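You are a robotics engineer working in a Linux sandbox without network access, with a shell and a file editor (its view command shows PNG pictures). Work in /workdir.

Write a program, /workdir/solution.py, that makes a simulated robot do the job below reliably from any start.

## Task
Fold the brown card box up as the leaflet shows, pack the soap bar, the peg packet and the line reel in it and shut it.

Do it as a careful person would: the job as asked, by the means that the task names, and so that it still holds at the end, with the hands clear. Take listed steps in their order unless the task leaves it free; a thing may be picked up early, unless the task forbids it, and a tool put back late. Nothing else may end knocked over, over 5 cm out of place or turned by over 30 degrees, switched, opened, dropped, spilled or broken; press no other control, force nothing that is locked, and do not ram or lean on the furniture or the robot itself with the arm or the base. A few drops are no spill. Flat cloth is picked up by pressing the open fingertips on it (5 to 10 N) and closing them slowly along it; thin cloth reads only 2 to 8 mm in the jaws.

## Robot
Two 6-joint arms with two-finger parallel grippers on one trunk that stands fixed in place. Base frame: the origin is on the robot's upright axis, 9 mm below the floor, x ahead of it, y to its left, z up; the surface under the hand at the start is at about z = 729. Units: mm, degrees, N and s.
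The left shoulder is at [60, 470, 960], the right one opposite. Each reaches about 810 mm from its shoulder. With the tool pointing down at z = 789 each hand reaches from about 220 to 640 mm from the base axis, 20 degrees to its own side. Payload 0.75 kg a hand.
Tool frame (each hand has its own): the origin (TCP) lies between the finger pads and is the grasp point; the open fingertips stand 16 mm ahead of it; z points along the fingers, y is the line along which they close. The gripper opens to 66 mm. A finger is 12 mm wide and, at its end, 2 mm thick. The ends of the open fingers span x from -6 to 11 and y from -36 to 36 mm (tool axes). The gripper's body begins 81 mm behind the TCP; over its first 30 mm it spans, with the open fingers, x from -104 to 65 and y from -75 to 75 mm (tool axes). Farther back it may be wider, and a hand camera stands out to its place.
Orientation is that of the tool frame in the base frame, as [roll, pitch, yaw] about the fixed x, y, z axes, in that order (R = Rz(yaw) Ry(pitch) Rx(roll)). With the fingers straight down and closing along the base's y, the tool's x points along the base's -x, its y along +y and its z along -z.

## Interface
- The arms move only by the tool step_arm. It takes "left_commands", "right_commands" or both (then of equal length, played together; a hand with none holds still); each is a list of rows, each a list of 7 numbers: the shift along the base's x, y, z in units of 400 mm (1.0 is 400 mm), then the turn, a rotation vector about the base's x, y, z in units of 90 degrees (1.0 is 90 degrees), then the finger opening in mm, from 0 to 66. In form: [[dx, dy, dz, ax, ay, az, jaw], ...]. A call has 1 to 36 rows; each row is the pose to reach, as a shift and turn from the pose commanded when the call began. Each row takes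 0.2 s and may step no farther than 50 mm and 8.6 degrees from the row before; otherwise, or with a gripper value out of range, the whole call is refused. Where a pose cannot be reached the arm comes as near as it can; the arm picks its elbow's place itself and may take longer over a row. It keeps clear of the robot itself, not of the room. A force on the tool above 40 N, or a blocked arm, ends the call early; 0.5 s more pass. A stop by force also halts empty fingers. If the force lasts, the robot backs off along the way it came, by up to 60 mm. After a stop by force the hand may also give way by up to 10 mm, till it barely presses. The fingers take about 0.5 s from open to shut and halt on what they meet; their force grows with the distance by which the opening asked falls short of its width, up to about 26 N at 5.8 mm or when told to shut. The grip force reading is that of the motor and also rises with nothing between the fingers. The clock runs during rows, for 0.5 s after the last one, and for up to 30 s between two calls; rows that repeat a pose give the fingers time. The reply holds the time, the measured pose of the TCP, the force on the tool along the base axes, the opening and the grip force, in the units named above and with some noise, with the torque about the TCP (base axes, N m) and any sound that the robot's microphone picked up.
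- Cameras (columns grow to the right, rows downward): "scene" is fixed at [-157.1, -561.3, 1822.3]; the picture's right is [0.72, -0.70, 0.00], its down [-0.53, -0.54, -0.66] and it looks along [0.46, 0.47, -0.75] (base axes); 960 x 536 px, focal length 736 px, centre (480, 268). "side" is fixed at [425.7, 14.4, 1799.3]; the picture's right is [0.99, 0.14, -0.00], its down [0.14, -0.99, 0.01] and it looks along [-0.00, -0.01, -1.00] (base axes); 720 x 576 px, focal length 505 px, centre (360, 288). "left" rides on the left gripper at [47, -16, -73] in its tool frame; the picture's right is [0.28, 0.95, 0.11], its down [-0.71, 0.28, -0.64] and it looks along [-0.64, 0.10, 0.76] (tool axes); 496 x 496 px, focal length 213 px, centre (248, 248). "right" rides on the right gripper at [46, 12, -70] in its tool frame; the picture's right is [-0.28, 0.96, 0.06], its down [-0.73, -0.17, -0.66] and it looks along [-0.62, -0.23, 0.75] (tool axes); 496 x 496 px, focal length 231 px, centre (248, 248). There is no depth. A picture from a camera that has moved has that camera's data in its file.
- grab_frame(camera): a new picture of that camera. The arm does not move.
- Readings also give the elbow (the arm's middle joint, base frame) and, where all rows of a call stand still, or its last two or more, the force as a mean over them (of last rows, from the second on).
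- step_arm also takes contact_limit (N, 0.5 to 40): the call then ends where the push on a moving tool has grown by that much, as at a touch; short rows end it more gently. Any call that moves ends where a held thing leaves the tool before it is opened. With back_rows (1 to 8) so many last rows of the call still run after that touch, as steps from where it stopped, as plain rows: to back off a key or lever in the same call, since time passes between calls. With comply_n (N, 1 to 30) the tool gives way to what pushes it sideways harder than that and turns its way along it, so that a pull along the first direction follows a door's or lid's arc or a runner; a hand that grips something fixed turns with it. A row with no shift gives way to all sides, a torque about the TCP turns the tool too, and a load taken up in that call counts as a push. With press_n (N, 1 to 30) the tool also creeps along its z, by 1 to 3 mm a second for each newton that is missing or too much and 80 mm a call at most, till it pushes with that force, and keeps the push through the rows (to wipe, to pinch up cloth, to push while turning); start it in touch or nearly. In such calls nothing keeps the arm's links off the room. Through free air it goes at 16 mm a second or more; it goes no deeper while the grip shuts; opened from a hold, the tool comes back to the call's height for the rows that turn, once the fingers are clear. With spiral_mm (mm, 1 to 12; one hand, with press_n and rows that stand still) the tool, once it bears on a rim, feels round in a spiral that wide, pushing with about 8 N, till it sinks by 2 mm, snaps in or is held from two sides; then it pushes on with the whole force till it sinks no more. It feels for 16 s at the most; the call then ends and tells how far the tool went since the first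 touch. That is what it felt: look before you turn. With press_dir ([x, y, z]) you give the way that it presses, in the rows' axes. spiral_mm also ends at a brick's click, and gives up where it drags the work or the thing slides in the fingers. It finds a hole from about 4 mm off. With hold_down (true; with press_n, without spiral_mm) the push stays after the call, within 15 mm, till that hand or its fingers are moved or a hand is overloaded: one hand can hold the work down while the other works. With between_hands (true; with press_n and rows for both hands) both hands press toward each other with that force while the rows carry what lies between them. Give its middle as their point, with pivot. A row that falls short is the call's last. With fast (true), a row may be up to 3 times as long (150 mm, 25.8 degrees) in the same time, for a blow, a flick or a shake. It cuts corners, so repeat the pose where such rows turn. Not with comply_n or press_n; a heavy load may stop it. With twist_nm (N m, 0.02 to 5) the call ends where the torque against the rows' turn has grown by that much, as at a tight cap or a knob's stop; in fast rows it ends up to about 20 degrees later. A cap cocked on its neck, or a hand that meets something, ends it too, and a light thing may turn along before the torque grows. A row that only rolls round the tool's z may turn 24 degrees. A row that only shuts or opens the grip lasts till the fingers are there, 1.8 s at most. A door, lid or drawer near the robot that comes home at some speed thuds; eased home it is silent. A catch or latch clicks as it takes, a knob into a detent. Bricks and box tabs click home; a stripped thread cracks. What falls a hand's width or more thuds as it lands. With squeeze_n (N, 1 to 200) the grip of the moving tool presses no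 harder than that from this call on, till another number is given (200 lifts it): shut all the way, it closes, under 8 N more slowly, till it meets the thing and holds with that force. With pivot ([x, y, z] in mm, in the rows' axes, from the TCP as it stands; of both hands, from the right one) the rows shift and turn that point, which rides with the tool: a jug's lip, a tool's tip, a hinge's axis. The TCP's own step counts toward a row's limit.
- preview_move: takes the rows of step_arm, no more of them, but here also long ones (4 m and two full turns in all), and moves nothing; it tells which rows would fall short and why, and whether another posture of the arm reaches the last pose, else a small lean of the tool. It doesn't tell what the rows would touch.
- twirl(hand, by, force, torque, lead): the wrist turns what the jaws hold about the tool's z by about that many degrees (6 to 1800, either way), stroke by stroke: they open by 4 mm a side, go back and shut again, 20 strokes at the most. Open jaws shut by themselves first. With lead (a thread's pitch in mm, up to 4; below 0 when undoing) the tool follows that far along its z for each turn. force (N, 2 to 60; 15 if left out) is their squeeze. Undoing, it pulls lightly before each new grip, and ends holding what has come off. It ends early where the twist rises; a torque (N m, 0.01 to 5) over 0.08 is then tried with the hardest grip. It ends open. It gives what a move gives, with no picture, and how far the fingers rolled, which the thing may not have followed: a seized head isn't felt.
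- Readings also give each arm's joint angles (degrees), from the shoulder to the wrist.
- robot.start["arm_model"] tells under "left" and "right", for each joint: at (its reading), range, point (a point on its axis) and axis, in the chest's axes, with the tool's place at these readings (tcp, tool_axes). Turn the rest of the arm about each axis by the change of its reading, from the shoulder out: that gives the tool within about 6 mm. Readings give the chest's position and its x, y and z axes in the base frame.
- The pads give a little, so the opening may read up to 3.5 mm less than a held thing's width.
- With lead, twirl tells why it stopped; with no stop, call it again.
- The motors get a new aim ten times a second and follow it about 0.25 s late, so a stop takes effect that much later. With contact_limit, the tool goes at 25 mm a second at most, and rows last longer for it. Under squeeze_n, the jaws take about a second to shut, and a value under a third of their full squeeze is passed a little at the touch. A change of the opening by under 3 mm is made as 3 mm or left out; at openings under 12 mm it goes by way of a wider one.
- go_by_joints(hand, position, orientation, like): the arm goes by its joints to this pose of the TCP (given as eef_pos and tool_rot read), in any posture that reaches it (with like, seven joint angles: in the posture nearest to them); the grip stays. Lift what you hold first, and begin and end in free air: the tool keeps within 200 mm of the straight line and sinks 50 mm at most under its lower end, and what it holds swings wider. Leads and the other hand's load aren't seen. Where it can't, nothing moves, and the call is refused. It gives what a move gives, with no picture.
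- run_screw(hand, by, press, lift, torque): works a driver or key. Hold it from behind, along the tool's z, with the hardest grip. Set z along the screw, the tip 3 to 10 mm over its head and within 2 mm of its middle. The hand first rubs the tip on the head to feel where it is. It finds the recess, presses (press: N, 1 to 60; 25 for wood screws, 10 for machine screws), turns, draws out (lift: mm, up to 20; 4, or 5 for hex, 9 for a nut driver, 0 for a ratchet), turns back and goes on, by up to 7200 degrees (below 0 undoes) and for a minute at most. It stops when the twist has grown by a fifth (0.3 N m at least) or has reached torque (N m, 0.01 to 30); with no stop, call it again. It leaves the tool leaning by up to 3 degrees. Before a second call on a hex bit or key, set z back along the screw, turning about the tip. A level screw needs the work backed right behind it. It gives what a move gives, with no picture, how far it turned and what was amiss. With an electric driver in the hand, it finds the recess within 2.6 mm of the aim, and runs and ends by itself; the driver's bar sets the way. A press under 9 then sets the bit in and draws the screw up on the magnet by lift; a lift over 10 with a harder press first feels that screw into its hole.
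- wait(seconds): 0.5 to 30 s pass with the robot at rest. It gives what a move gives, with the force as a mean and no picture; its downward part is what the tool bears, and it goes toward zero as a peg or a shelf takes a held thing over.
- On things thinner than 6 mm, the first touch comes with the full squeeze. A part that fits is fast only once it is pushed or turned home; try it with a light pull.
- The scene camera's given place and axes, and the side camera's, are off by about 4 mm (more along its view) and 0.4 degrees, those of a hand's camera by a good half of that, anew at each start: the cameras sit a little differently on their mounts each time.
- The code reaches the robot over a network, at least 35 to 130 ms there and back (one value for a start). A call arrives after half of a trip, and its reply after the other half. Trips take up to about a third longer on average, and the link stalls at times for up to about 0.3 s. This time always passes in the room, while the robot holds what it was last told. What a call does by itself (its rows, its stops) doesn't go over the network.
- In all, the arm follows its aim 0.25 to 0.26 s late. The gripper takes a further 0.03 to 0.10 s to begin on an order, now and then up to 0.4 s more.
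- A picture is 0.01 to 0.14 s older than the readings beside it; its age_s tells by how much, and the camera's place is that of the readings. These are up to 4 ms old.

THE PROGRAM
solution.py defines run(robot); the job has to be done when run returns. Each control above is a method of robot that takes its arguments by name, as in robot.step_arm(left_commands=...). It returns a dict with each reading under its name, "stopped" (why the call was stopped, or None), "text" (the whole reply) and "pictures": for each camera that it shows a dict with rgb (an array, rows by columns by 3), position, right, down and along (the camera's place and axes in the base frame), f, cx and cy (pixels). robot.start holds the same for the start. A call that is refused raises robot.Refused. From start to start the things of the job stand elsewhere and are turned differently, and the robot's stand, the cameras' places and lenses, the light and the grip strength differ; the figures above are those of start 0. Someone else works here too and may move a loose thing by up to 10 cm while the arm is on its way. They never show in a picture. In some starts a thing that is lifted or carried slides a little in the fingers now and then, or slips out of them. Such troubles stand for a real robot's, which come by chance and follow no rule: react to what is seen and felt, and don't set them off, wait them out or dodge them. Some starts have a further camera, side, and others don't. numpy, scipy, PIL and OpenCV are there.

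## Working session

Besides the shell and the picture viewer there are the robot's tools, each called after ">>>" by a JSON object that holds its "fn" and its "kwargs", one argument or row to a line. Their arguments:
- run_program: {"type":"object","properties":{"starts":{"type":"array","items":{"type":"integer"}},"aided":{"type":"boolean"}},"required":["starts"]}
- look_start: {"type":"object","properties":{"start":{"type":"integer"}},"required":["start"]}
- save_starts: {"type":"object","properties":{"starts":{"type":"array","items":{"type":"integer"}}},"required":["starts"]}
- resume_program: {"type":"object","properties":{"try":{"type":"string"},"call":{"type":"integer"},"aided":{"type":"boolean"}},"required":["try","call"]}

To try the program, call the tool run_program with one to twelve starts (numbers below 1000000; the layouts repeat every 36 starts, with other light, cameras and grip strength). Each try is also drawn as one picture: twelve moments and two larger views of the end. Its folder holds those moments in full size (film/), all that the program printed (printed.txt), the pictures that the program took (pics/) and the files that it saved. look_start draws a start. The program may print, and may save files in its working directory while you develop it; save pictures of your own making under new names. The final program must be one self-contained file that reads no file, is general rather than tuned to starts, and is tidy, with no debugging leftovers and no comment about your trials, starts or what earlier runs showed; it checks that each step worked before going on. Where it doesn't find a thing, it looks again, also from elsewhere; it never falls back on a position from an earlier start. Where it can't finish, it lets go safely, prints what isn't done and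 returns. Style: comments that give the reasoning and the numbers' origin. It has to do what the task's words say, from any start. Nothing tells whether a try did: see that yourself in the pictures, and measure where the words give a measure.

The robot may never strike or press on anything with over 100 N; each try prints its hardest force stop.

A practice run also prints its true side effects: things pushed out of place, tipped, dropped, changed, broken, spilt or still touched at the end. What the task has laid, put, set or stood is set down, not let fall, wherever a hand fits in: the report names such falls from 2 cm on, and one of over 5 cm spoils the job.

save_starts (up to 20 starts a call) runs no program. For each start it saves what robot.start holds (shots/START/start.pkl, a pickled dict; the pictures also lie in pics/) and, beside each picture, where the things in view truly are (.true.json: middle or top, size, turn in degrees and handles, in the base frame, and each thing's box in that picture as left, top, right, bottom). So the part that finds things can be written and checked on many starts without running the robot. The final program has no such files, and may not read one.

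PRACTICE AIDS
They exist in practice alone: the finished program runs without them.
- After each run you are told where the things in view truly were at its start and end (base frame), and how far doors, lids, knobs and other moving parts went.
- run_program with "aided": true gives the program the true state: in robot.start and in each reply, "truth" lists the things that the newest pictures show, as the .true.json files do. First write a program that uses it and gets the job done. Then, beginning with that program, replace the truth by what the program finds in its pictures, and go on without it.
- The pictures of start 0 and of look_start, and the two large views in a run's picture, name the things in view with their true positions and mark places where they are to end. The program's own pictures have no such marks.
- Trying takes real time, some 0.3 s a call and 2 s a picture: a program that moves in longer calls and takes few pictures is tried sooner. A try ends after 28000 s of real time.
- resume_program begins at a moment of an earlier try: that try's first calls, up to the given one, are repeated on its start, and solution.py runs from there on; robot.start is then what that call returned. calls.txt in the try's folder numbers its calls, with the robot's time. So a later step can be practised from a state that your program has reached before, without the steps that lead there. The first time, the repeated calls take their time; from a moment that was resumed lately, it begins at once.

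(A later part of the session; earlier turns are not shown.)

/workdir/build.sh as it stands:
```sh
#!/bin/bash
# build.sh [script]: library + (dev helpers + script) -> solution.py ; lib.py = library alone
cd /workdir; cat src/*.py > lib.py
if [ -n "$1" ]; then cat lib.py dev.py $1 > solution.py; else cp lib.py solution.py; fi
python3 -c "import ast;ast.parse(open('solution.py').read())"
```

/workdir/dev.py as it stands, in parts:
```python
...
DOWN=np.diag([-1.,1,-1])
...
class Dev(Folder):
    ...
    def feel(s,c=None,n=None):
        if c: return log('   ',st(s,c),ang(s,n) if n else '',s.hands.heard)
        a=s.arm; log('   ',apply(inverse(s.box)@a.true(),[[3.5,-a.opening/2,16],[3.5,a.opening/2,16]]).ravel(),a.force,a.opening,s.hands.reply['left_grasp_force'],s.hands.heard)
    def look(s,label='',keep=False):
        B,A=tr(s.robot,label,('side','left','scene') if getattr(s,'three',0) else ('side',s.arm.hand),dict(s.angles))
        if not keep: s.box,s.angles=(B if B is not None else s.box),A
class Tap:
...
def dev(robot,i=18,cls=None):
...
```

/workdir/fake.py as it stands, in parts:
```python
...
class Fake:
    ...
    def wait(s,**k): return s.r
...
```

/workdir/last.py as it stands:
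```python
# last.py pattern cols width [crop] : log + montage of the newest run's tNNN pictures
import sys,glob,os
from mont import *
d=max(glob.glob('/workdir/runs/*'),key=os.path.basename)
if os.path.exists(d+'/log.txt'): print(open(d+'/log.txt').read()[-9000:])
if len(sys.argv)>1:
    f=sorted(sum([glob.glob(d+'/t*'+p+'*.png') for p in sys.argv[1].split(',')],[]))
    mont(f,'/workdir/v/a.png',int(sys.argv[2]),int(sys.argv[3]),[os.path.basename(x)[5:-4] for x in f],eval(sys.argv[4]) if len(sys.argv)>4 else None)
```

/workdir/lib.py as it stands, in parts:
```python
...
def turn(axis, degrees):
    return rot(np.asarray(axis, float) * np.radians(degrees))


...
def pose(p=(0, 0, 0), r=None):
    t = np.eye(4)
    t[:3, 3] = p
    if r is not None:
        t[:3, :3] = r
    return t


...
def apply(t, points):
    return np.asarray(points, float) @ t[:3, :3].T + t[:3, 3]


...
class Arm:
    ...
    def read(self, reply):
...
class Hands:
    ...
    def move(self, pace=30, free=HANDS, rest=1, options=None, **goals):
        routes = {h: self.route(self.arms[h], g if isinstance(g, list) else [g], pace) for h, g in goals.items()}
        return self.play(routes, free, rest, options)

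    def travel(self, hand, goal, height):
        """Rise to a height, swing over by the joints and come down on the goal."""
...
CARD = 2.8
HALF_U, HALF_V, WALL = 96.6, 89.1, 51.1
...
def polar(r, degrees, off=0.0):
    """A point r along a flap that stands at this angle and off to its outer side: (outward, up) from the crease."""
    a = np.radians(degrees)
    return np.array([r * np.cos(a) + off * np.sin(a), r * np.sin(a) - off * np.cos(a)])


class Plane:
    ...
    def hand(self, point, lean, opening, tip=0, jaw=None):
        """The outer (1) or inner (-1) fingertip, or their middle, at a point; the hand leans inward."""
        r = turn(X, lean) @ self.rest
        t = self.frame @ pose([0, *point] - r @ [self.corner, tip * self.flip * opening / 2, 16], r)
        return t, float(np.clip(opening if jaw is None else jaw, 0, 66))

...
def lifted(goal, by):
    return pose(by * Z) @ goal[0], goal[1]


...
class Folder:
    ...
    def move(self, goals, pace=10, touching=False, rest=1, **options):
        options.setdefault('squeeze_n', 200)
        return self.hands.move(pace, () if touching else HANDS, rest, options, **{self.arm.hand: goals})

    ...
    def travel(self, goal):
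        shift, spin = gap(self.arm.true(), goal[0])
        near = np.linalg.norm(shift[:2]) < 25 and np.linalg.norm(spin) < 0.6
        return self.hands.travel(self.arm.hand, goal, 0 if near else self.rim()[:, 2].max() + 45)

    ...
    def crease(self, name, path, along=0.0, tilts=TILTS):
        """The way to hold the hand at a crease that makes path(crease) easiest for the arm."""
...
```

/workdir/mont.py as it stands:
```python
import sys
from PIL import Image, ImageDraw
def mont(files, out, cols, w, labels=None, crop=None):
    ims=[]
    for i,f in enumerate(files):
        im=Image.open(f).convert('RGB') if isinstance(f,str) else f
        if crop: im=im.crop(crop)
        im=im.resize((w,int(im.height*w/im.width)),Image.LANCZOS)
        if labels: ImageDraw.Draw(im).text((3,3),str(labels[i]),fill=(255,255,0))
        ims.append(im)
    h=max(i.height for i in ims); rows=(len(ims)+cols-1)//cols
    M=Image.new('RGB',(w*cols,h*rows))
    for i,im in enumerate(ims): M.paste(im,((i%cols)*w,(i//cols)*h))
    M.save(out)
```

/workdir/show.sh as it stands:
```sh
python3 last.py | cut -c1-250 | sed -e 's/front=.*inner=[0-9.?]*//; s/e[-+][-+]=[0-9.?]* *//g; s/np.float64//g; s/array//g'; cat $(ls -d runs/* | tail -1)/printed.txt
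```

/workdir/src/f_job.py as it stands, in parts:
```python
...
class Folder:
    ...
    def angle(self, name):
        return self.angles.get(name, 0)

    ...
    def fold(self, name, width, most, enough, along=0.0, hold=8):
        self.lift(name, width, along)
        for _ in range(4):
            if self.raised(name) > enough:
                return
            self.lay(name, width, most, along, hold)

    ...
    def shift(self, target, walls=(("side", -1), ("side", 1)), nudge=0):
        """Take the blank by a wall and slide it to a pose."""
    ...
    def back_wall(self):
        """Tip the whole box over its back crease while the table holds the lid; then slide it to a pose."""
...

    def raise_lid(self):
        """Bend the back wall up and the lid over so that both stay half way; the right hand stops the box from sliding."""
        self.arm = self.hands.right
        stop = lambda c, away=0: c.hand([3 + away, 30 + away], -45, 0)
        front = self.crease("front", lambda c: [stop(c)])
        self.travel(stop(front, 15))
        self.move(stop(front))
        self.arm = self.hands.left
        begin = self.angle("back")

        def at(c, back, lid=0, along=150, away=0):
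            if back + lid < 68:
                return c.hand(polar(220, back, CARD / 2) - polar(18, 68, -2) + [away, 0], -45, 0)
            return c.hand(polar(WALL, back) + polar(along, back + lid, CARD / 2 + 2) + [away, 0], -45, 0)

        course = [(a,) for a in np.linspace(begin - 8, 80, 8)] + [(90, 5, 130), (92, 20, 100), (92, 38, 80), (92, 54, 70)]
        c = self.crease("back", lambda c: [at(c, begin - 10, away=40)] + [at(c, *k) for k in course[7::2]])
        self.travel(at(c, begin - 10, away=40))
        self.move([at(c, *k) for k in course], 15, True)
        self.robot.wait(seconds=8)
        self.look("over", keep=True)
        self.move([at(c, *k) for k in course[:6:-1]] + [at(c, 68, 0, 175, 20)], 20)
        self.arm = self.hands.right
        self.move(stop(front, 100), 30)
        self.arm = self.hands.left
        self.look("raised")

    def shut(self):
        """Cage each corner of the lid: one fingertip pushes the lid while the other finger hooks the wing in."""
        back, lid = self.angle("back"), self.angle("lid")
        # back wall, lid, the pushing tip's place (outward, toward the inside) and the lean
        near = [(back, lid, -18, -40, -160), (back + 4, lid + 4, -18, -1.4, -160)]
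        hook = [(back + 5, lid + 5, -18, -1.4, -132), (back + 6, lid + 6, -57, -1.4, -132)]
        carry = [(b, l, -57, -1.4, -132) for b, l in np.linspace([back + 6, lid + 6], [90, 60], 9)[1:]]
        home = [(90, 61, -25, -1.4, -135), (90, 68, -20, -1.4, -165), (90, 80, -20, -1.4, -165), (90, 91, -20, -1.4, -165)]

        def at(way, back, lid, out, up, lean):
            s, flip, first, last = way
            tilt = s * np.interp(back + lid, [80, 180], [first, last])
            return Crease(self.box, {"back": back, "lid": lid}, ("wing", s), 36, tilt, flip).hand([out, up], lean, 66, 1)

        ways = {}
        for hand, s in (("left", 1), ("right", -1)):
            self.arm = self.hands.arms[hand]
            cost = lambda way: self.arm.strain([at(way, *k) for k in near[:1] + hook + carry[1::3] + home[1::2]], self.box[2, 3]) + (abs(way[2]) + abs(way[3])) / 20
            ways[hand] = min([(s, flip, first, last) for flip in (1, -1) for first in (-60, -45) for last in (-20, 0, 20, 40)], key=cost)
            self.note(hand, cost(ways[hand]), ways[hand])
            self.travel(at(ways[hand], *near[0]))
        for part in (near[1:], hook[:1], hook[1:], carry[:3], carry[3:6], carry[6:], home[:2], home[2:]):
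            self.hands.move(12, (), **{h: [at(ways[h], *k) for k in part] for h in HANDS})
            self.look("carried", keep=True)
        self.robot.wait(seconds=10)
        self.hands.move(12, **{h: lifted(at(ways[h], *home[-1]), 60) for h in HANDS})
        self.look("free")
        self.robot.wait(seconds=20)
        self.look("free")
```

View /workdir/v/a.png

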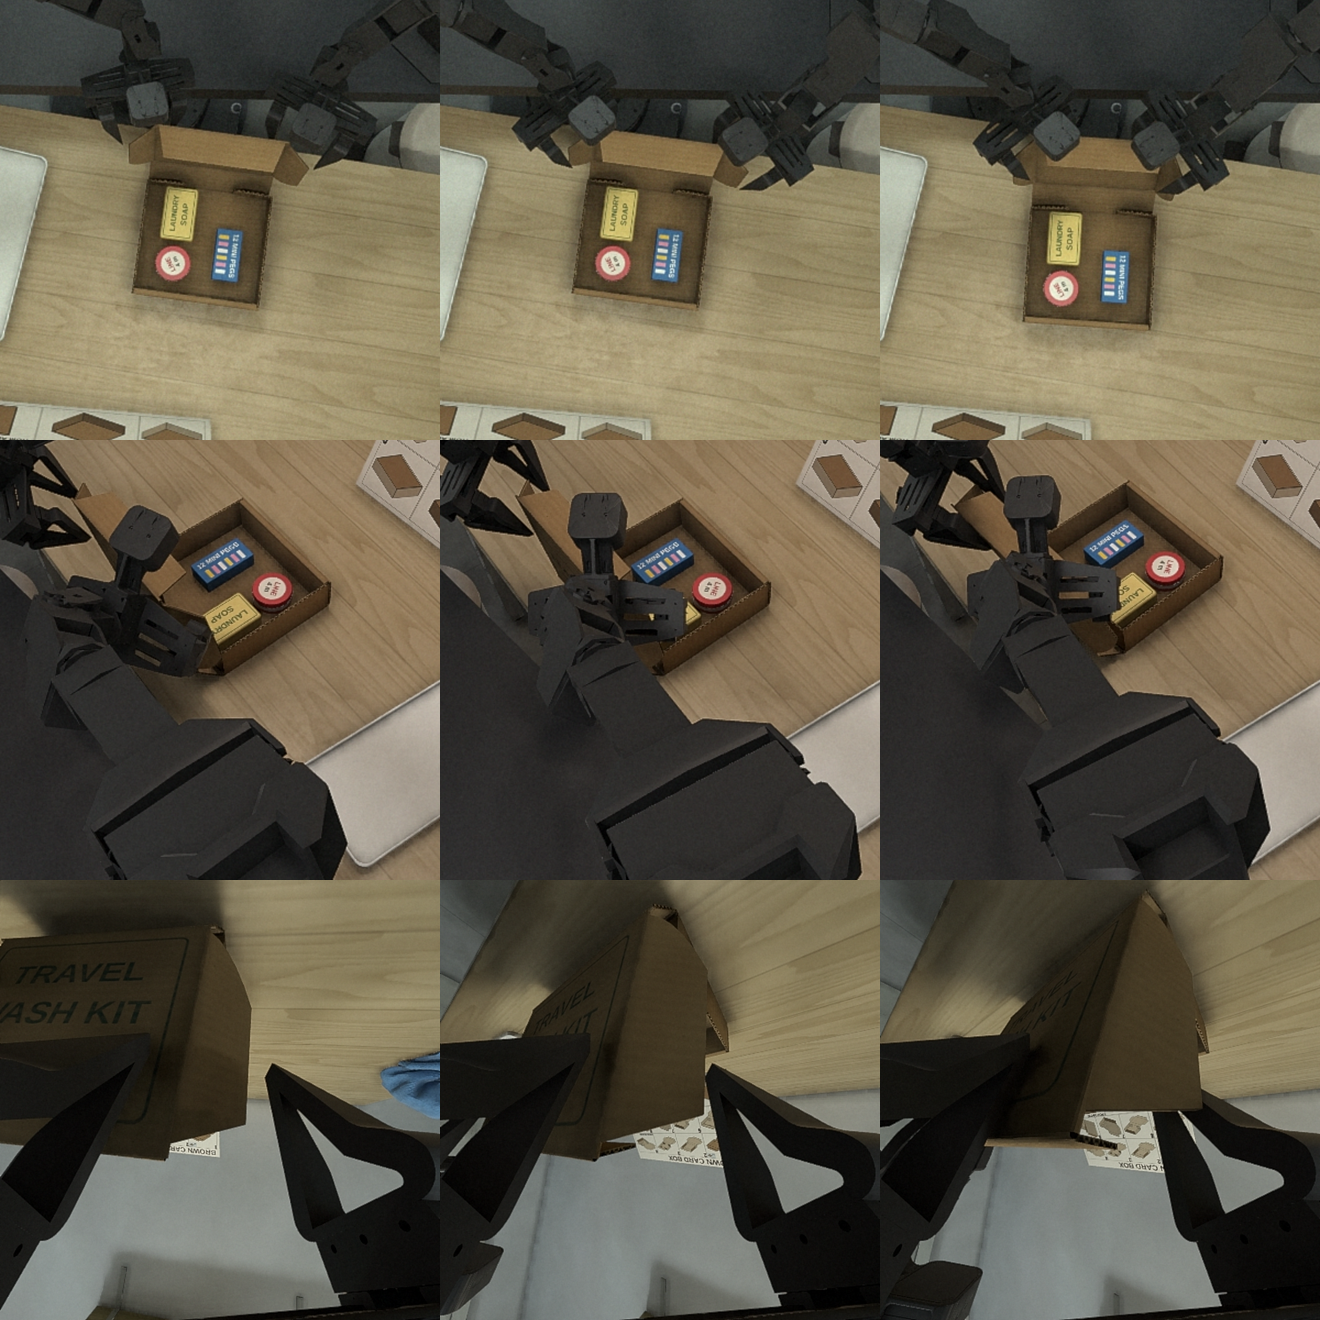

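```bash
cd /workdir
cut -c1-250 runs/086_start18/log.txt | sed -e 's/front=.*inner=[0-9.?]*//; s/s[-+]=[0-9.?]* *//g' | tail -22; cut -c1-250 runs/084_start18/log.txt | sed -e 's/front=.*inner=[0-9.?]*//; s/s[-+]=[0-9.?]* *//g' | tail -14; tail -22 x/h6.py
```

```text
  # crease back 1.7 (0, 1)
    in 14.6,205.9 out 14.6,205.9 (85.9) F [-6.9 10.4  2.1] o 0.0 g 26.1  
775 lid90 [320.6   7.2 719.8] yaw -0.4 tilt 0  back=82.3 lid=7.9 flap=103.3 w-=96.9 e-+=89.2 w+=95.2 e+-=89.6? e++=89.1
    in -37.6,187.8 out -37.6,187.8 (101.3) F [-7.1 13.2  0.1] o 0.0 g 26.4  
779 lid110 [320.5   7.5 719.7] yaw -0.3 tilt 0  back=90.5 lid=18.3 flap=103.3 w-=96.9 e-+=90.0 w+=95.2 e+-=89.6? e++=90.0
    in -72.9,163.0 out -72.9,163.0 (114.1) F [-7.3 16.8 -0.7] o 0.0 g 26.1  
783 lid125 [320.5   7.4 719.6] yaw -0.3 tilt 0  back=90.5 lid=33.3 flap=103.3 w-=96.9 e-+=90.0 w+=95.2 e+-=89.6? e++=90.0
    in -100.6,138.7 out -100.6,138.7 (126.0) F [-0.5  3.   4.1] o 0.0 g 26.0  
787 lid140 [320.6   7.4 719.6] yaw -0.4 tilt 0  back=90.5 lid=48.3 flap=103.3 w-=96.9 e-+=90.0 w+=95.2 e+-=89.6? e++=90.0?
    in -120.9,110.1 out -120.9,110.1 (137.7) F [ 0.8 -1.5  4. ] o 0.0 g 26.0  
791 lid155 [320.6   7.3 719.7] yaw -0.4 tilt 0  back=90.5 lid=63.5 flap=103.3 w-=96.9 e-+=90.0 w+=95.2 e+-=89.6? e++=90.0?
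    in -128.8,86.9 out -128.8,86.9 (146.0) F [  8.9 -17.2  -1.1] o 0.0 g 25.9  
795 lid165 [320.6   7.3 719.6] yaw -0.3 tilt 0  back=90.5 lid=74.0 flap=103.2 w-=96.9 e-+=90.0? w+=95.2? e+-=89.6? e++=90.0?
    in -131.4,71.3 out -131.4,71.3 (151.5) F [-7.1 12.9  2.8] o 0.0 g 25.9  
799 lid172 [320.6   7.3 719.6] yaw -0.3 tilt 0  back=90.5 lid=80.9 flap=103.1 w-=96.9 e-+=90.0? w+=95.2? e+-=89.6? e++=90.0?
    in -134.0,51.8 out -134.0,51.8 (158.9) F [ 0.5 -0.5  3. ] o 0.0 g 25.4  
803 lid180 [320.6   7.3 719.6] yaw -0.3 tilt 0  back=90.5 lid=89.5 flap=102.6 w-=96.9 e-+=90.0? w+=95.2? e+-=89.6? e++=90.0?
    in -132.5,46.2 out -132.5,46.2 (160.8) F [0.5 0.6 3.3] o 0.0 g 25.9  
807 pressed [320.6   7.3 719.6] yaw -0.3 tilt 0  back=90.4 lid=92.1 flap=100.2 w-=96.9 e-+=90.0? w+=95.2? e+-=89.6? e++=90.0?
    in -132.0,46.2 out -132.0,46.2 (160.7) F [-2.7  5.8 10.5] o 0.0 g 25.9  
811 pressed [320.6   7.3 719.6] yaw -0.3 tilt 0  back=90.0 lid=92.6 flap=99.9 w-=96.9 e-+=90.0? w+=95.2? e+-=89.6? e++=90.0?
816 free [320.5   7.3 719.7] yaw -0.3 tilt 0  back=50.5 lid=55.3 flap=100.0 w-=96.9 e-+=87.5 w+=95.2 e+-=89.6? e++=87.0
742 lid155 [306.7 -71.8 719.6] yaw -11.9 tilt 0  back=90.5 lid=39.8 flap=94.5 w-=86.0 e-+=90.0? w+=86.5 e++=90.0?
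    in -137.8,92.4 out -137.8,92.4 (146.2) F [-5.1 16.6  7.6] o 0.0 g 25.9  
746 lid162 [303.8 -87.9 719.6] yaw -12.0 tilt 0  back=90.5 lid=40.0 flap=94.5 w-=85.6 e-+=90.0? w+=86.5 e++=90.0?
    in -142.3,75.8 out -142.3,75.8 (151.9) F [-4.3 13.8  7.2] o 0.0 g 26.1  
750 lid168 [ 300.9 -107.7  719.7] yaw -11.8 tilt 0  back=90.5 lid=40.2 flap=94.5 w-=84.6 e-+=90.0? w+=86.5 e++=90.0?
    in -145.1,60.1 out -145.1,60.1 (157.5) F [-4.5 11.4  6.1] o 0.0 g 25.5  
754 lid174 [ 297.7 -123.5  719.6] yaw -11.0 tilt 0  back=90.5? lid=40.3 flap=94.5 w-=83.5 e-+=90.0? w+=86.5 e++=90.0?
    in -148.5,50.2 out -148.5,50.2 (161.3) F [ 0.6  1.1 10. ] o 0.0 g 25.5  
758 lid180 [ 296.1 -133.1  719.6] yaw -11.3 tilt 0  back=90.5 lid=40.3 flap=94.4 w-=82.5 e-+=90.0? w+=86.5 e++=90.0?
    in -149.9,51.5 out -149.9,51.5 (161.0) F [ 1.7 -2.   1.5] o 0.0 g 26.0  
762 pressed [ 296.  -134.4  719.6] yaw -11.1 tilt 0  back=90.5 lid=39.8 flap=94.4 w-=82.1 e-+=90.0? w+=86.5 e++=90.0?
    in -149.5,50.9 out -149.5,50.9 (161.2) F [0.7 0.1 4.3] o 0.0 g 25.6  
766 pressed [ 296.  -134.5  719.6] yaw -11.1 tilt 0  back=90.5 lid=39.9 flap=94.4 w-=82.1 e-+=90.0? w+=86.5 e++=90.0?
771 free [ 295.8 -134.5  719.7] yaw -11.0 tilt 0  back=76.0 lid=28.2 flap=94.4 w-=82.1 e-+=88.9 w+=86.5 e++=88.7
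def main(robot):
    J=dev(robot); J.look('begin')
    if J.fake:
        J.box=pose([383,181,720]); J.angles={('side',1):90,('side',-1):90,'front':90,'top':90,'inner':90,'back':30,**{('ear',s,e):85 for s in (1,-1) for e in (1,-1)}}; J.look=lambda *a,**k:0
    if not J.fake and J.angle('back')<5:
        J.fold(('wing',-1),42.9,163,91,15); J.back_wall()
    J.shift(pose([320,10,J.box[2,3]]))
    if J.fake: J.box=pose([320,10,720])
    J.travel((pose([330,330,950],DOWN),0))
    J.arm=J.hands.right
    for c,yaw,w,slot in (((319,-212),91,51,(-42,35)),((422,-238),138,39,(42,-25)),((489,-291),90,55,(-42,-42))):
        g=lambda p,yaw,jaw,up=0:(pose([p[0],p[1],p[2]+up],turn(Z,yaw)@DOWN),jaw)
        p=[*c,744]
        J.travel(g(p,yaw,66,50)); J.move([g(p,yaw,66,12)]); J.move([g(p,yaw,66)]); J.move([g(p,yaw,w+5)]); J.move([g(p,yaw,0)]*4,squeeze_n=12); J.move([g(p,yaw,0,80)],squeeze_n=12); J.feel()
        p=apply(J.box,[*slot,24])
        J.move([g(p,90,0,80)],25,squeeze_n=12); J.move([g(p,90,0)],squeeze_n=12); J.move([g(p,90,w+6)]*3+[g(p,90,w+6,80)])
    J.travel((pose([300,-250,900],DOWN),66))
    J.arm=J.hands.left; J.look('packed')
    J.three=1
    J.shut()
```

```bash
cd /workdir; cat > x/h11.py <<'E'
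def main(robot):
    J=dev(robot); J.three=1; J.look('begin')
    at=lambda c,b,phi: c.hand(polar(WALL,b)+polar(130,phi,CARD/2),0,0)
    c=J.crease('back',lambda c:[at(c,50,100),at(c,60,170)])
    J.travel(c.hand(polar(WALL,50)+polar(155,98,CARD/2),0,0))
    J.move(c.hand(polar(WALL,55)+polar(155,120,CARD/2),0,0),10,True)
    for phi in (130,140,150,158,166,172,178):
        J.move(at(c,60,phi),8,True); J.feel(c); J.look(str(phi),keep=True)
    J.move(lifted(at(c,60,178),200)); J.look('free')
E
./build.sh x/h11.py
```

```text
(no output)
```

>>> {"fn": "resume_program", "kwargs": {
  "try": "086_start18",
  "call": 816,
  "aided": true
}}

```text
start 18: the program ran to its end; ended at 1510 s after 37 calls; force stops 2, the hardest at 49 N; side effects: none; picture: runs/094_start18/film.png
truly, at the start (base frame, mm): brown card box middle [392.0, 46.0, 720.0], turned -4.0 degrees; soap bar middle [319.0, -212.0, 734.0], turned 91.0 degrees; brown card box inside top [392.0, 48.0, 721.0], turned -4.0 degrees; peg packet middle [422.0, -238.0, 734.0], turned -42.0 degrees; line reel middle [489.0, -291.0, 734.0], turned 123.0 degrees; small white tray middle [406.0, -248.0, 725.0], turned -103.0 degrees; brown card box inner wall middle [381.0, -126.0, 720.0], turned to -0.0 degrees (shut 90.0, open 0.0); brown card box left side middle [270.0, 54.0, 720.0], turned to 0.0 degrees (shut 90.0, open 0.0); brown card box wall top middle [382.0, -97.0, 720.0], turned to -0.0 degrees (shut 90.0, open 0.0); brown card box back wall middle [399.0, 161.0, 720.0], turned to -0.0 degrees (shut 90.0, open 0.0); brown card box left back ear middle [278.0, 168.0, 720.0], turned to 0.0 degrees (shut 90.0, open 0.0); brown card box front wall middle [384.0, -69.0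, 720.0], turned to -0.0 degrees (shut 90.0, open 0.0); brown card box left front ear middle [263.0, -61.0, 720.0], turned to -0.0 degrees (shut 90.0, open 0.0); brown card box right side middle [514.0, 38.0, 720.0], turned to 0.0 degrees (shut 90.0, open 0.0); brown card box right front ear middle [506.0, -77.0, 720.0], turned to -0.0 degrees (shut 90.0, open 0.0); brown card box right back ear middle [521.0, 152.0, 720.0], turned to 0.0 degrees (shut 90.0, open 0.0)
truly, at the end (base frame, mm): brown card box middle [321.0, 7.0, 720.0], turned 0.0 degrees; soap bar middle [279.0, 43.0, 733.0], turned 90.0 degrees; brown card box inside top [321.0, 9.0, 721.0], turned 0.0 degrees; peg packet middle [363.0, -15.0, 733.0], turned -90.0 degrees; line reel middle [279.0, -34.0, 733.0], turned 122.0 degrees; brown card box lid flap middle [321.0, 109.0, 914.0], turned to 102.4 degrees (shut 90.0, open 0.0); brown card box lid middle [321.0, 133.0, 835.0], turned to 54.6 degrees (shut 90.0, open 0.0); small white tray middle [406.0, -248.0, 725.0], turned -103.0 degrees; brown card box right lid wing middle [411.0, 112.0, 838.0], turned to 95.2 degrees (shut 90.0, open 0.0); brown card box left lid wing middle [232.0, 113.0, 838.0], turned to 96.9 degrees (shut 90.0, open 0.0); brown card box wall top middle [320.0, -79.0, 771.0], turned to 94.8 degrees (shut 90.0, open 0.0); brown card box front wall middle [320.0, -82.0, 745.0], turned to 89.5 degrees (shut 90.0, open 0.0); brown card box inner wall middle [320.0, -75.0, 745.0], turned to 84.3 degrees (shut 90.0, open 0.0); brown card box right side middle [417.0, 6.0, 745.0], turned to 89.8 degrees (shut 90.0, open 0.0); brown card box left side middle [224.0, 8.0, 745.0], turned to 90.4 degrees (shut 90.0, open 0.0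); brown card box right back ear middle [389.0, 94.0, 745.0], turned to 85.8 degrees (shut 90.0, open 0.0)
truly, parts that move: brown card box inner wall turns from 90 (shut) to 0 (open) degrees: -0 at the start, -1.5 to 110 on the way, 84.3 at the end; brown card box left side turns from 90 (shut) to 0 (open) degrees: 0 at the start, 0 to 152 on the way, 90.4 at the end; brown card box wall top turns from 90 (shut) to 0 (open) degrees: -0 at the start, -0.1 to 135.7 on the way, 94.8 at the end; brown card box back wall turns from 90 (shut) to 0 (open) degrees: -0 at the start, -1.7 to 90.5 on the way, 37.9 at the end; brown card box left back ear turns from 90 (shut) to 0 (open) degrees: 0 at the start, -44.7 to 145.6 on the way, 86.5 at the end; brown card box front wall turns from 90 (shut) to 0 (open) degrees: -0 at the start, -0.1 to 90.6 on the way, 89.5 at the end; brown card box left front ear turns from 90 (shut) to 0 (open) degrees: -0 at the start, -44.3 to 145.6 on the way, 89.6 at the end; brown card box right side turns from 90 (shut) to 0 (open) degrees: 0 at the start, 0 to 154.4 on the way, 89.8 at the end
```

```bash
cd /workdir; python3 last.py | cut -c1-250 | sed -e 's/front=.*inner=[0-9.?]*//; s/s[-+]=[0-9.?]* *//g'; python3 last.py scene 5 360 "(200,100,600,500)" >/dev/null && echo made
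```

```text
resumed 1480_64_-7_177 [1483.8   64.4   -6.9  177.2]
815 begin [320.8   6.7 719.6] yaw -0.6 tilt 0  back=82.1 lid=60.6 flap=100.6 w-=96.9 e--=89.6 e-+=89.2 w+=95.2 e+-=89.6 e++=85.2?
  # crease back 1.6 (0, 1)
    in -59.2,146.2 out -59.2,146.2 (112.1) F [-2.7  4.5  1.4] o 0.0 g 26.3  
821 130 [320.4   7.  719.7] yaw -0.4 tilt 0  back=37.9 lid=54.6 flap=102.4 w-=96.9 e--=89.6? e-+=86.5 w+=95.2 e+-=89.6? e++=85.8
    in -73.5,129.2 out -73.5,129.2 (119.7) F [-6.3 11.7 -0.2] o 0.0 g 25.8  
825 140 [320.5   7.1 719.6] yaw -0.4 tilt 0  back=82.1? lid=54.6 flap=102.4 w-=96.9 e--=89.6? e-+=86.5 w+=95.2 e+-=89.6? e++=85.8
    in -86.6,111.9 out -86.6,111.9 (127.7) F [-5.8 10.   1.3] o 0.0 g 26.0  
829 150 [320.5   7.1 719.6] yaw -0.4 tilt 0  back=82.1? lid=54.6 flap=102.4 w-=96.9 e--=89.6? e-+=89.2? w+=95.2 e+-=89.6 e++=85.8
    in -94.1,95.2 out -94.1,95.2 (134.7) F [-6.5 11.8  1.2] o 0.0 g 25.6  
833 158 [320.5   7.1 719.6] yaw -0.4 tilt 0  back=82.1? lid=54.6 flap=102.4 w-=96.9 e--=89.6? e-+=89.2? w+=95.2 e+-=89.6 e++=85.8
    in -100.4,77.6 out -100.4,77.6 (142.3) F [-5.9 11.3  1.8] o 0.0 g 25.2  
837 166 [320.4   7.1 719.6] yaw -0.4 tilt 0  back=37.9 lid=54.6 flap=100.6? w-=96.9? e--=89.6? e-+=86.5 w+=95.2 e+-=89.6 e++=85.8
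    in -104.0,64.8 out -104.0,64.8 (148.1) F [-5.  10.3  1.8] o 0.0 g 25.9  
841 172 [320.4   7.1 719.6] yaw -0.4 tilt 0  back=37.9 lid=54.6 flap=100.6? w-=96.9? e--=89.6? e-+=86.5 w+=95.2 e+-=89.6 e++=85.8
    in -104.6,50.3 out -104.6,50.3 (154.3) F [-6.3 12.5  1.6] o 0.0 g 25.9  
845 178 [320.4   7.1 719.6] yaw -0.4 tilt 0  back=37.9 lid=54.6 flap=100.6? w-=96.9? e--=89.6? e-+=86.5 w+=95.2 e+-=89.6 e++=85.8
849 free [320.6   7.2 719.6] yaw -0.5 tilt 0  back=82.1? lid=54.6 flap=102.4 w-=96.9 e--=89.6? e-+=89.2? w+=95.2 e+-=89.6 e++=85.2?

made
```

```bash
cd /workdir; python3 - <<'E'
s=open('dev.py').read()
s=s.replace("else ('side',s.arm.hand),dict(s.angles))\n","else ('side',s.arm.hand),dict(getattr(s,'seen',s.angles))); s.seen=A\n")
open('dev.py','w').write(s)
s=open('x/h11.py').read()
s=s.replace("polar(WALL,50)+polar(155,98,CARD/2)","polar(WALL,38)+polar(150,82,CARD/2)")
open('x/h11.py','w').write(s)
E
./build.sh x/h11.py; sed -n 848,852p runs/094_start18/calls.txt
```

```text
848 1504.1 s grab_frame
849 1504.2 s grab_frame
850 1509.7 s step_arm
851 1509.8 s grab_frame
852 1510.0 s grab_frame
```

>>> {"fn": "resume_program", "kwargs": {
  "try": "094_start18",
  "call": 850,
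  "aided": true
}}

```text
start 18: the program ran to its end; ended at 1537 s after 37 calls; force stops 1, the hardest at 40 N; side effects: gift box lid is still touched; picture: runs/095_start18/film.png
truly, at the start (base frame, mm): brown card box middle [392.0, 46.0, 720.0], turned -4.0 degrees; soap bar middle [319.0, -212.0, 734.0], turned 91.0 degrees; brown card box inside top [392.0, 48.0, 721.0], turned -4.0 degrees; peg packet middle [422.0, -238.0, 734.0], turned -42.0 degrees; line reel middle [489.0, -291.0, 734.0], turned 123.0 degrees; small white tray middle [406.0, -248.0, 725.0], turned -103.0 degrees; brown card box inner wall middle [381.0, -126.0, 720.0], turned to -0.0 degrees (shut 90.0, open 0.0); brown card box left side middle [270.0, 54.0, 720.0], turned to 0.0 degrees (shut 90.0, open 0.0); brown card box wall top middle [382.0, -97.0, 720.0], turned to -0.0 degrees (shut 90.0, open 0.0); brown card box back wall middle [399.0, 161.0, 720.0], turned to -0.0 degrees (shut 90.0, open 0.0); brown card box left back ear middle [278.0, 168.0, 720.0], turned to 0.0 degrees (shut 90.0, open 0.0); brown card box front wall middle [384.0, -69.0, 720.0], turned to -0.0 degrees (shut 90.0, open 0.0); brown card box left front ear middle [263.0, -61.0, 720.0], turned to -0.0 degrees (shut 90.0, open 0.0); brown card box right side middle [514.0, 38.0, 720.0], turned to 0.0 degrees (shut 90.0, open 0.0); brown card box right front ear middle [506.0, -77.0, 720.0], turned to -0.0 degrees (shut 90.0, open 0.0); brown card box right back ear middle [521.0, 152.0, 720.0], turned to 0.0 degrees (shut 90.0, open 0.0)
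truly, at the end (base frame, mm): brown card box middle [319.0, -32.0, 788.0], turned -5.0 degrees; soap bar middle [277.0, -28.0, 809.0], turned 85.0 degrees; brown card box inside top [319.0, -32.0, 791.0], turned -5.0 degrees; peg packet middle [359.0, -71.0, 766.0], turned -95.0 degrees; line reel middle [274.0, -71.0, 756.0], turned 131.0 degrees; brown card box lid middle [320.0, -20.0, 978.0], turned to 37.9 degrees (shut 90.0, open 0.0); brown card box lid flap middle [315.0, -81.0, 1032.0], turned to 102.4 degrees (shut 90.0, open 0.0); brown card box right lid wing middle [409.0, -45.0, 970.0], turned to 95.2 degrees (shut 90.0, open 0.0); brown card box left lid wing middle [229.0, -31.0, 970.0], turned to 96.9 degrees (shut 90.0, open 0.0); brown card box back wall middle [324.0, 26.0, 883.0], turned to 35.5 degrees (shut 90.0, open 0.0); brown card box right back ear middle [390.0, -2.0, 873.0], turned to 85.5 degrees (shut 90.0, open 0.0); brown card box left back ear middle [255.0, 9.0, 871.0], turned to 87.5 degrees (shut 90.0, open 0.0); brown card box wall top middle [312.0, -125.0, 754.0], turned to 94.8 degrees (shut 90.0, open 0.0); brown card box right side middle [414.0, -59.0, 805.0], turned to 89.8 degrees (shut 90.0, open 0.0); brown card box left side middle [222.0, -44.0, 804.0], turned to 91.2 degrees (shut 90.0, open 0.0); small white tray middle [404.0, -273.0, 725.0], turned -99.0 degrees
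truly, parts that move: brown card box inner wall turns from 90 (shut) to 0 (open) degrees: -0 at the start, -0 to 84.3 on the way, 84.3 at the end; brown card box left side turns from 90 (shut) to 0 (open) degrees: 0 at the start, 0 to 91.2 on the way, 91.2 at the end; brown card box wall top turns from 90 (shut) to 0 (open) degrees: -0 at the start, -0 to 94.8 on the way, 94.8 at the end; brown card box back wall turns from 90 (shut) to 0 (open) degrees: -0 at the start, -0 to 82.1 on the way, 35.5 at the end; brown card box left back ear turns from 90 (shut) to 0 (open) degrees: 0 at the start, 0 to 98.5 on the way, 87.5 at the end; brown card box front wall turns from 90 (shut) to 0 (open) degrees: -0 at the start, -0 to 89.5 on the way, 89.5 at the end; brown card box left front ear turns from 90 (shut) to 0 (open) degrees: -0 at the start, -0 to -0 on the way, -0 at the end; brown card box right side turns from 90 (shut) to 0 (open) degrees: 0 at the start, 0 to 89.8 on the way, 89.8 at the end
MOVE 1531.2 stopped in row 3 (left hand): the force on the tool passed its limit at 40 N (the readings are from after the stop); the commanded pose is now the measured one []
```

```bash
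cd /workdir; python3 last.py | cut -c1-250 | sed -e 's/front=.*inner=[0-9.?]*//; s/s[-+]=[0-9.?]* *//g; s/e.-=[0-9.?]* *//g' | grep -v " in "
```

```text
resumed 1510_65_-2_197 [1509.7   64.8   -1.8  197.1]
850 begin [320.5   7.1 719.6] yaw -0.4 tilt 0  back=82.1? lid=54.6 flap=102.4 w-=96.9 e-+=89.2? w+=95.2 e++=85.8
  # crease back 41.5 (-10, 1)
856 130 [320.2 -15.  719.7] yaw -3.0 tilt 0  back=59.5 lid=61.7 flap=102.4 w-=96.9 e-+=89.1 w+=95.2 e++=90.0
860 140 [318.7 -38.2 719.7] yaw -4.8 tilt 0  back=60.0 lid=61.4 flap=102.4 w-=96.9 e-+=89.8 w+=95.2 e++=91.4
864 150 [315.8 -62.2 719.7] yaw -6.7 tilt 0  back=60.5 lid=61.2 flap=102.4 w-=96.9 e-+=90.6 w+=95.2 e++=91.4?
868 158 [313.6 -77.7 719.7] yaw -8.6 tilt 0  back=61.2 lid=61.0 flap=102.4 w-=96.9 e-+=92.3 w+=95.1 e++=91.4?
872 166 [314.8 -86.2 719.7] yaw -9.9 tilt 0  back=62.2 lid=60.7 flap=102.4 w-=96.9 e-+=94.6 w+=95.1 e++=91.4?
876 172 [316.6 -91.2 719.7] yaw -10.0 tilt 0  back=63.2 lid=60.4 flap=102.4 w-=97.4 e-+=97.6 w+=95.1 e++=91.4?
880 178 [318.4 -95.1 719.7] yaw -10.1 tilt 0  back=64.0 lid=60.0 flap=102.4 w-=99.7 e-+=98.5 w+=95.2 e++=91.4?
884 free [319.5 -31.8 788.3] yaw -4.6 tilt 51  back=35.5 lid=37.9 flap=102.4 w-=96.9 e-+=87.5 w+=95.2 e++=85.5
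```

```bash
cd /workdir
python3 - <<'E'
s=open('src/f_job.py').read()
a=s.index("    def raise_lid(self")
s=s[:a]+'''    def shut(self):
        """The left hand pushes the lid over; the right one first stops the box from sliding, then tucks the flap in."""
        left, right = self.hands.left, self.hands.right
        self.arm = right
        stop = lambda c, away=0: c.hand([3 + away, 30 + away], -45, 0)
        horn = lambda c, out, up=60, lean=-25: c.hand([out, up], lean, 0)
        front = self.crease("front", lambda c: [stop(c), horn(c, -18)])
        self.travel(stop(front, 15))
        self.move(stop(front))
        self.arm = left
        begin = self.angle("back")

        def at(c, back, lid=0, along=150, away=0):
            if back + lid < 68:
                return c.hand(polar(220, back, CARD / 2) - polar(18, 68, -2) + [away, 0], -45, 0)
            return c.hand(polar(WALL, back) + polar(along, back + lid, CARD / 2 + 2) + [away, 0], -45 + lid / 4, 0)

        course = [(a,) for a in np.linspace(begin - 8, 80, 8)] + [(90, 5, 130), (92, 20, 100), (92, 38, 80), (91, 54, 66), (90, 66, 60)]
        c = self.crease("back", lambda c: [at(c, begin - 10, away=40)] + [at(c, *k) for k in course[8::2]])
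        self.travel(at(c, begin - 10, away=40))
        self.move([at(c, *k) for k in course], 15, True)
        self.look("over", keep=True)
        self.arm = right
        self.move([horn(front, 25, 45, -35), horn(front, 20)])
        right.push = 2 * self.box[:3, 1]
        left.push = -3 * Z
        for out in (5, -5, -12, -18):
            self.hands.move(6, (), left=at(c, 90, 66, 60), right=horn(front, out))
            self.feel(front)
            self.look("horn", keep=True)
        for lid, lean in ((72, -32), (77, -40), (83, -45)):
            self.hands.move(6, (), left=at(c, 90, lid, 60), right=horn(front, -18, 56, lean))
            self.feel(front)
            self.look("horn", keep=True)
        right.push = 0 * Z
        self.move([horn(front, 10, 70, -45), horn(front, 90, 130, -30)], 20)
        self.arm = left
        self.look("horn", keep=True)
        self.move(at(c, 90, 91, 60), 5, True)
        self.robot.wait(seconds=10)
        self.look("pressed", keep=True)
        left.push = 0 * Z
        self.move(lifted(at(c, 90, 91, 60), 150))
        self.look("free")
        self.robot.wait(seconds=30)
        self.look("free")
'''
open('src/f_job.py','w').write(s)
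E
cat > x/h12.py <<'E'
def main(robot):
    J=dev(robot); J.look('begin')
    if J.fake:
        J.box=pose([320,150,720]); J.angles={('side',1):90,('side',-1):90,'front':90,'top':90,'inner':90,'back':30,'lid':0,'flap':63,('wing',1):95,('wing',-1):95,**{('ear',s,e):85 for s in (1,-1) for e in (1,-1)}}; J.look=lambda *a,**k:0
        J.shut(); return
    if J.angle('back')<5:
        J.fold(('wing',-1),42.9,165,92,15); J.fold(('wing',1),42.9,165,92,15); J.fold('flap',42.4,118,58); J.back_wall()
        J.shift(pose([330,10,J.box[2,3]]))
        J.travel((pose([330,330,950],DOWN),0))
        J.arm=J.hands.right
        for c,yaw,w,slot in (((319,-212),91,51,(-42,37)),((422,-238),138,39,(42,-15)),((489,-291),90,55,(-42,-37))):
            g=lambda p,yaw,jaw,up=0:(pose([p[0],p[1],p[2]+up],turn(Z,yaw)@DOWN),jaw)
            p=[*c,744]
            for _ in range(2):
                J.travel(g(p,yaw,66,50)); J.move([g(p,yaw,66,12)]); J.move([g(p,yaw,66)]); J.move([g(p,yaw,w+5)]); J.move([g(p,yaw,0)]*4,squeeze_n=12); J.move([g(p,yaw,0,80)],squeeze_n=12); J.feel()
                if J.arm.opening>20: break
            p=apply(J.box,[*slot,24])
            J.move([g(p,90,0,80)],25,squeeze_n=12); J.move([g(p,90,0)],squeeze_n=12); J.move([g(p,90,w+6)]*3+[g(p,90,w+6,80)])
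        J.travel((pose([300,-250,900],DOWN),66))
        J.arm=J.hands.left; J.look('packed')
    J.three=1
    J.shut()
E
./build.sh x/h12.py; python3 fake.py 18 | tail -3; cat /tmp/fk/log.txt | head -4 | cut -c1-200
```

```text
18 ok 16 38
0 begin [391.9  46.  720. ] yaw -3.8 tilt 0 
  # crease front 2.4 (-10, -1)
  # crease back 1.2 (0, 1)
    in -0.0,74.6 out -0.0,74.6 (90.0) F [ 0.3 -0.4 -1.1] o 0.0 g 0.0  
```

>>> {"fn": "resume_program", "kwargs": {
  "try": "087_start18",
  "call": 585,
  "aided": true
}}

```text
start 18: the program ran to its end; ended at 1345 s after 149 calls; force stops 3, the hardest at 49 N; side effects: none; picture: runs/096_start18/film.png
truly, at the start (base frame, mm): brown card box middle [392.0, 46.0, 720.0], turned -4.0 degrees; soap bar middle [319.0, -212.0, 734.0], turned 91.0 degrees; brown card box inside top [392.0, 48.0, 721.0], turned -4.0 degrees; peg packet middle [422.0, -238.0, 734.0], turned -42.0 degrees; line reel middle [489.0, -291.0, 734.0], turned 123.0 degrees; small white tray middle [406.0, -248.0, 725.0], turned -103.0 degrees; brown card box inner wall middle [381.0, -126.0, 720.0], turned to -0.0 degrees (shut 90.0, open 0.0); brown card box left side middle [270.0, 54.0, 720.0], turned to 0.0 degrees (shut 90.0, open 0.0); brown card box wall top middle [382.0, -97.0, 720.0], turned to -0.0 degrees (shut 90.0, open 0.0); brown card box back wall middle [399.0, 161.0, 720.0], turned to -0.0 degrees (shut 90.0, open 0.0); brown card box left back ear middle [278.0, 168.0, 720.0], turned to 0.0 degrees (shut 90.0, open 0.0); brown card box front wall middle [384.0, -69.0, 720.0], turned to -0.0 degrees (shut 90.0, open 0.0); brown card box left front ear middle [263.0, -61.0, 720.0], turned to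 -0.0 degrees (shut 90.0, open 0.0); brown card box right side middle [514.0, 38.0, 720.0], turned to 0.0 degrees (shut 90.0, open 0.0); brown card box right front ear middle [506.0, -77.0, 720.0], turned to -0.0 degrees (shut 90.0, open 0.0); brown card box right back ear middle [521.0, 152.0, 720.0], turned to 0.0 degrees (shut 90.0, open 0.0)
truly, at the end (base frame, mm): brown card box middle [330.0, 8.0, 720.0], turned -1.0 degrees; brown card box inside top [330.0, 9.0, 721.0], turned -1.0 degrees; brown card box wall top middle [329.0, -78.0, 771.0], turned to 94.8 degrees (shut 90.0, open 0.0); brown card box front wall middle [329.0, -82.0, 745.0], turned to 89.5 degrees (shut 90.0, open 0.0); brown card box inner wall middle [329.0, -74.0, 745.0], turned to 84.3 degrees (shut 90.0, open 0.0); brown card box lid flap middle [329.0, -70.0, 743.0], turned to 85.2 degrees (shut 90.0, open 0.0); brown card box lid middle [330.0, 15.0, 767.0], turned to 94.5 degrees (shut 90.0, open 0.0); small white tray middle [407.0, -247.0, 725.0], turned -103.0 degrees; brown card box back wall middle [331.0, 98.0, 745.0], turned to 87.7 degrees (shut 90.0, open 0.0); brown card box left lid wing middle [240.0, 13.0, 748.0], turned to 94.9 degrees (shut 90.0, open 0.0); brown card box right side middle [426.0, 7.0, 745.0], turned to 89.8 degrees (shut 90.0, open 0.0); brown card box left side middle [233.0, 9.0, 745.0], turned to 90.1 degrees (shut 90.0, open 0.0); card box leaflet middle [756.0, -100.0, 851.0], turned -94.0 degrees
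truly, parts that move: brown card box inner wall turns from 90 (shut) to 0 (open) degrees: -0 at the start, -1.5 to 110 on the way, 84.3 at the end; brown card box left side turns from 90 (shut) to 0 (open) degrees: 0 at the start, 0 to 152 on the way, 90.1 at the end; brown card box wall top turns from 90 (shut) to 0 (open) degrees: -0 at the start, -0.1 to 135.7 on the way, 94.8 at the end; brown card box back wall turns from 90 (shut) to 0 (open) degrees: -0 at the start, -1.7 to 90.5 on the way, 87.7 at the end; brown card box left back ear turns from 90 (shut) to 0 (open) degrees: 0 at the start, -44.7 to 145.6 on the way, 85.4 at the end; brown card box front wall turns from 90 (shut) to 0 (open) degrees: -0 at the start, -0.1 to 90.6 on the way, 89.5 at the end; brown card box left front ear turns from 90 (shut) to 0 (open) degrees: -0 at the start, -44.3 to 145.6 on the way, 89.6 at the end; brown card box right side turns from 90 (shut) to 0 (open) degrees: 0 at the start, 0 to 154.4 on the way, 89.8 at the end
```

```bash
cd /workdir; sh show.sh | sed -e 's/s[-+]=[0-9.?]* *//g'
```

```text
resumed 1038_78_103_155 [1037.6   78.2  102.7  154.6]
585 begin [392.1 187.  719.9] yaw 1.1 tilt 0  flap=33.6 w-=46.2 w+=42.8 
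  # crease w- 10.0 (-10, -1)
  # [ 29. 160.  45.  11.]
    in -25.6,2.4 out -18.9,9.2 (154.1) F [-15.7   1.3  27.7] o 9.5 g 0.0 159.5 
596 laid [396.1 187.  720. ] yaw 1.1 tilt 0  flap=33.6 w-=95.1 w+=42.8 
  # crease w+ 15.9 (10, 1)
  # crease w+ 6.7 (18, 1)
  # [ 28. 155.  39.  13.]
    in -26.3,3.2 out -17.0,10.7 (147.8) F [ 7.9  1.4 17.3] o 11.9 g 1.7 147.8 
609 laid [389.9 187.3 719.9] yaw 2.1 tilt 0  flap=33.5 w-=95.0 w+=87.6 
  # crease w+ 5.1 (25, 1)
  # [ 50. 165.  30.  18.]
    in -46.1,3.1 out -31.4,11.7 (159.6) F [ 7.8  3.9 17.7] o 17.0 g 0.0 163.8 
620 laid [386.1 186.8 719.9] yaw 2.3 tilt 0  flap=33.5 w-=95.0 w+=98.1 
  # crease flap 2.2 (10, 1)
    in -12.8,1.5 out 29.4,-0.0 (-0.0) F [-0.4  0.1 23.6] o 42.2 g 3.7  
    in -12.5,2.6 out 4.9,20.3 (76.3) F [-5.3  2.3 20.7] o 24.8 g 0.1 111.3 
634 free [386.4 189.6 719.9] yaw 2.5 tilt 0  flap=63.8 w-=95.0 w+=98.0 
  # (-1, -1, -45) 0.20265850330601864 [-0.   0.7 -0.7]
639 tipped [383.4 271.6 804.9] yaw 1.2 tilt 73  back=73.1 flap=63.8? w-=95.0 w+=98.0? 
642 back [386.5 197.2 719.6] yaw 2.3 tilt 0  back=28.2 flap=63.8? w-=95.0? w+=98.0? 
  # (('side', 1), 0, -20, 1) 2.0
647 shifted [329.6  10.3 719.6] yaw -0.2 tilt 0  back=28.0 flap=63.8? w-=95.0? w+=98.0 
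    [  15.3 -226.2   85.   -36.  -227.4   84.9] [-1.1 -1.1 -7. ] 51.3 25.7 
    [ 107.5 -236.1   86.2   81.9 -264.8   86.5] [-1.9 -1.  -6.4] 38.4 25.6 
    [ 185.8 -304.3   87.8  132.4 -304.7   87.7] [-1.1  0.4 -6.5] 53.4 25.6 
678 packed [329.5  10.3 719.8] yaw -0.2 tilt 0  back=28.0 lid=-1.2 flap=63.7 w-=95.0 w+=98.0 
  # crease front 1.0 (0, -1)
  # crease back 0.5 (0, 1)
685 over [329.8   8.  719.6] yaw -0.6 tilt 0  back=90.5 lid=60.9 flap=63.7 w-=95.0 w+=98.0 
    in 4.8,66.7 out 4.8,66.7 (85.9) F [ -5.7 -10.8   0.7] o 0.0 g 25.2  
690 horn [329.8   7.9 719.6] yaw -0.6 tilt 0  back=90.3 lid=62.7 flap=72.9 w-=95.0 w+=98.0? 
    in -6.6,66.8 out -6.6,66.8 (95.6) F [ -6.9 -11.1   0.3] o 0.0 g 25.7  
694 horn [329.8   7.9 719.6] yaw -0.6 tilt 0  back=90.3 lid=62.7 flap=92.2 w-=95.0 w+=98.0? 
    in -12.4,66.3 out -12.4,66.3 (100.6) F [ -6.1 -11.3  -1. ] o 0.0 g 25.5  
698 horn [329.8   7.9 719.6] yaw -0.6 tilt 0  back=90.3 lid=62.6 flap=100.3 w-=95.0 w+=98.0? 
    in -18.8,66.8 out -18.8,66.8 (105.7) F [ -6.4 -11.1  -0.6] o 0.0 g 26.1  
702 horn [329.8   7.9 719.6] yaw -0.6 tilt 0  back=90.3 lid=62.6 flap=109.2 w-=95.0 w+=98.0? 
    in -21.6,64.1 out -21.6,64.1 (108.6) F [2.  0.5 1.8] o 0.0 g 25.7  
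706 horn [329.8   7.9 719.6] yaw -0.6 tilt 0  back=90.5 lid=66.7 flap=114.7 w-=95.0 w+=98.0? 
    in -21.7,65.2 out -21.7,65.2 (108.4) F [ 0.3 -0.5  1.6] o 0.0 g 26.1  
710 horn [329.8   7.8 719.6] yaw -0.6 tilt 0  back=89.1 lid=73.9 flap=120.4 w-=95.0 w+=98.0? 
    in -19.8,62.5 out -19.8,62.5 (107.6) F [1.8 0.6 0.8] o 0.0 g 26.1  
714 horn [329.8   7.9 719.6] yaw -0.6 tilt 0  back=90.5 lid=76.8 flap=125.4 w-=95.0 w+=98.0? 
718 horn [329.8   7.9 719.6] yaw -0.6 tilt 0  back=88.0 lid=84.9 flap=92.5 w-=95.0 w+=98.0? 
723 pressed [329.8   7.9 719.5] yaw -0.6 tilt 0  back=87.7 lid=94.5 flap=85.2 w-=94.9 w+=98.0? 
727 free [329.8   7.9 719.5] yaw -0.6 tilt 0  back=87.7 lid=94.5 flap=85.2 w-=94.9 w+=98.0? 
731 free [329.8   7.9 719.5] yaw -0.6 tilt 0  back=87.7 lid=94.5 flap=85.2 w-=94.9 w+=98.0? 
```

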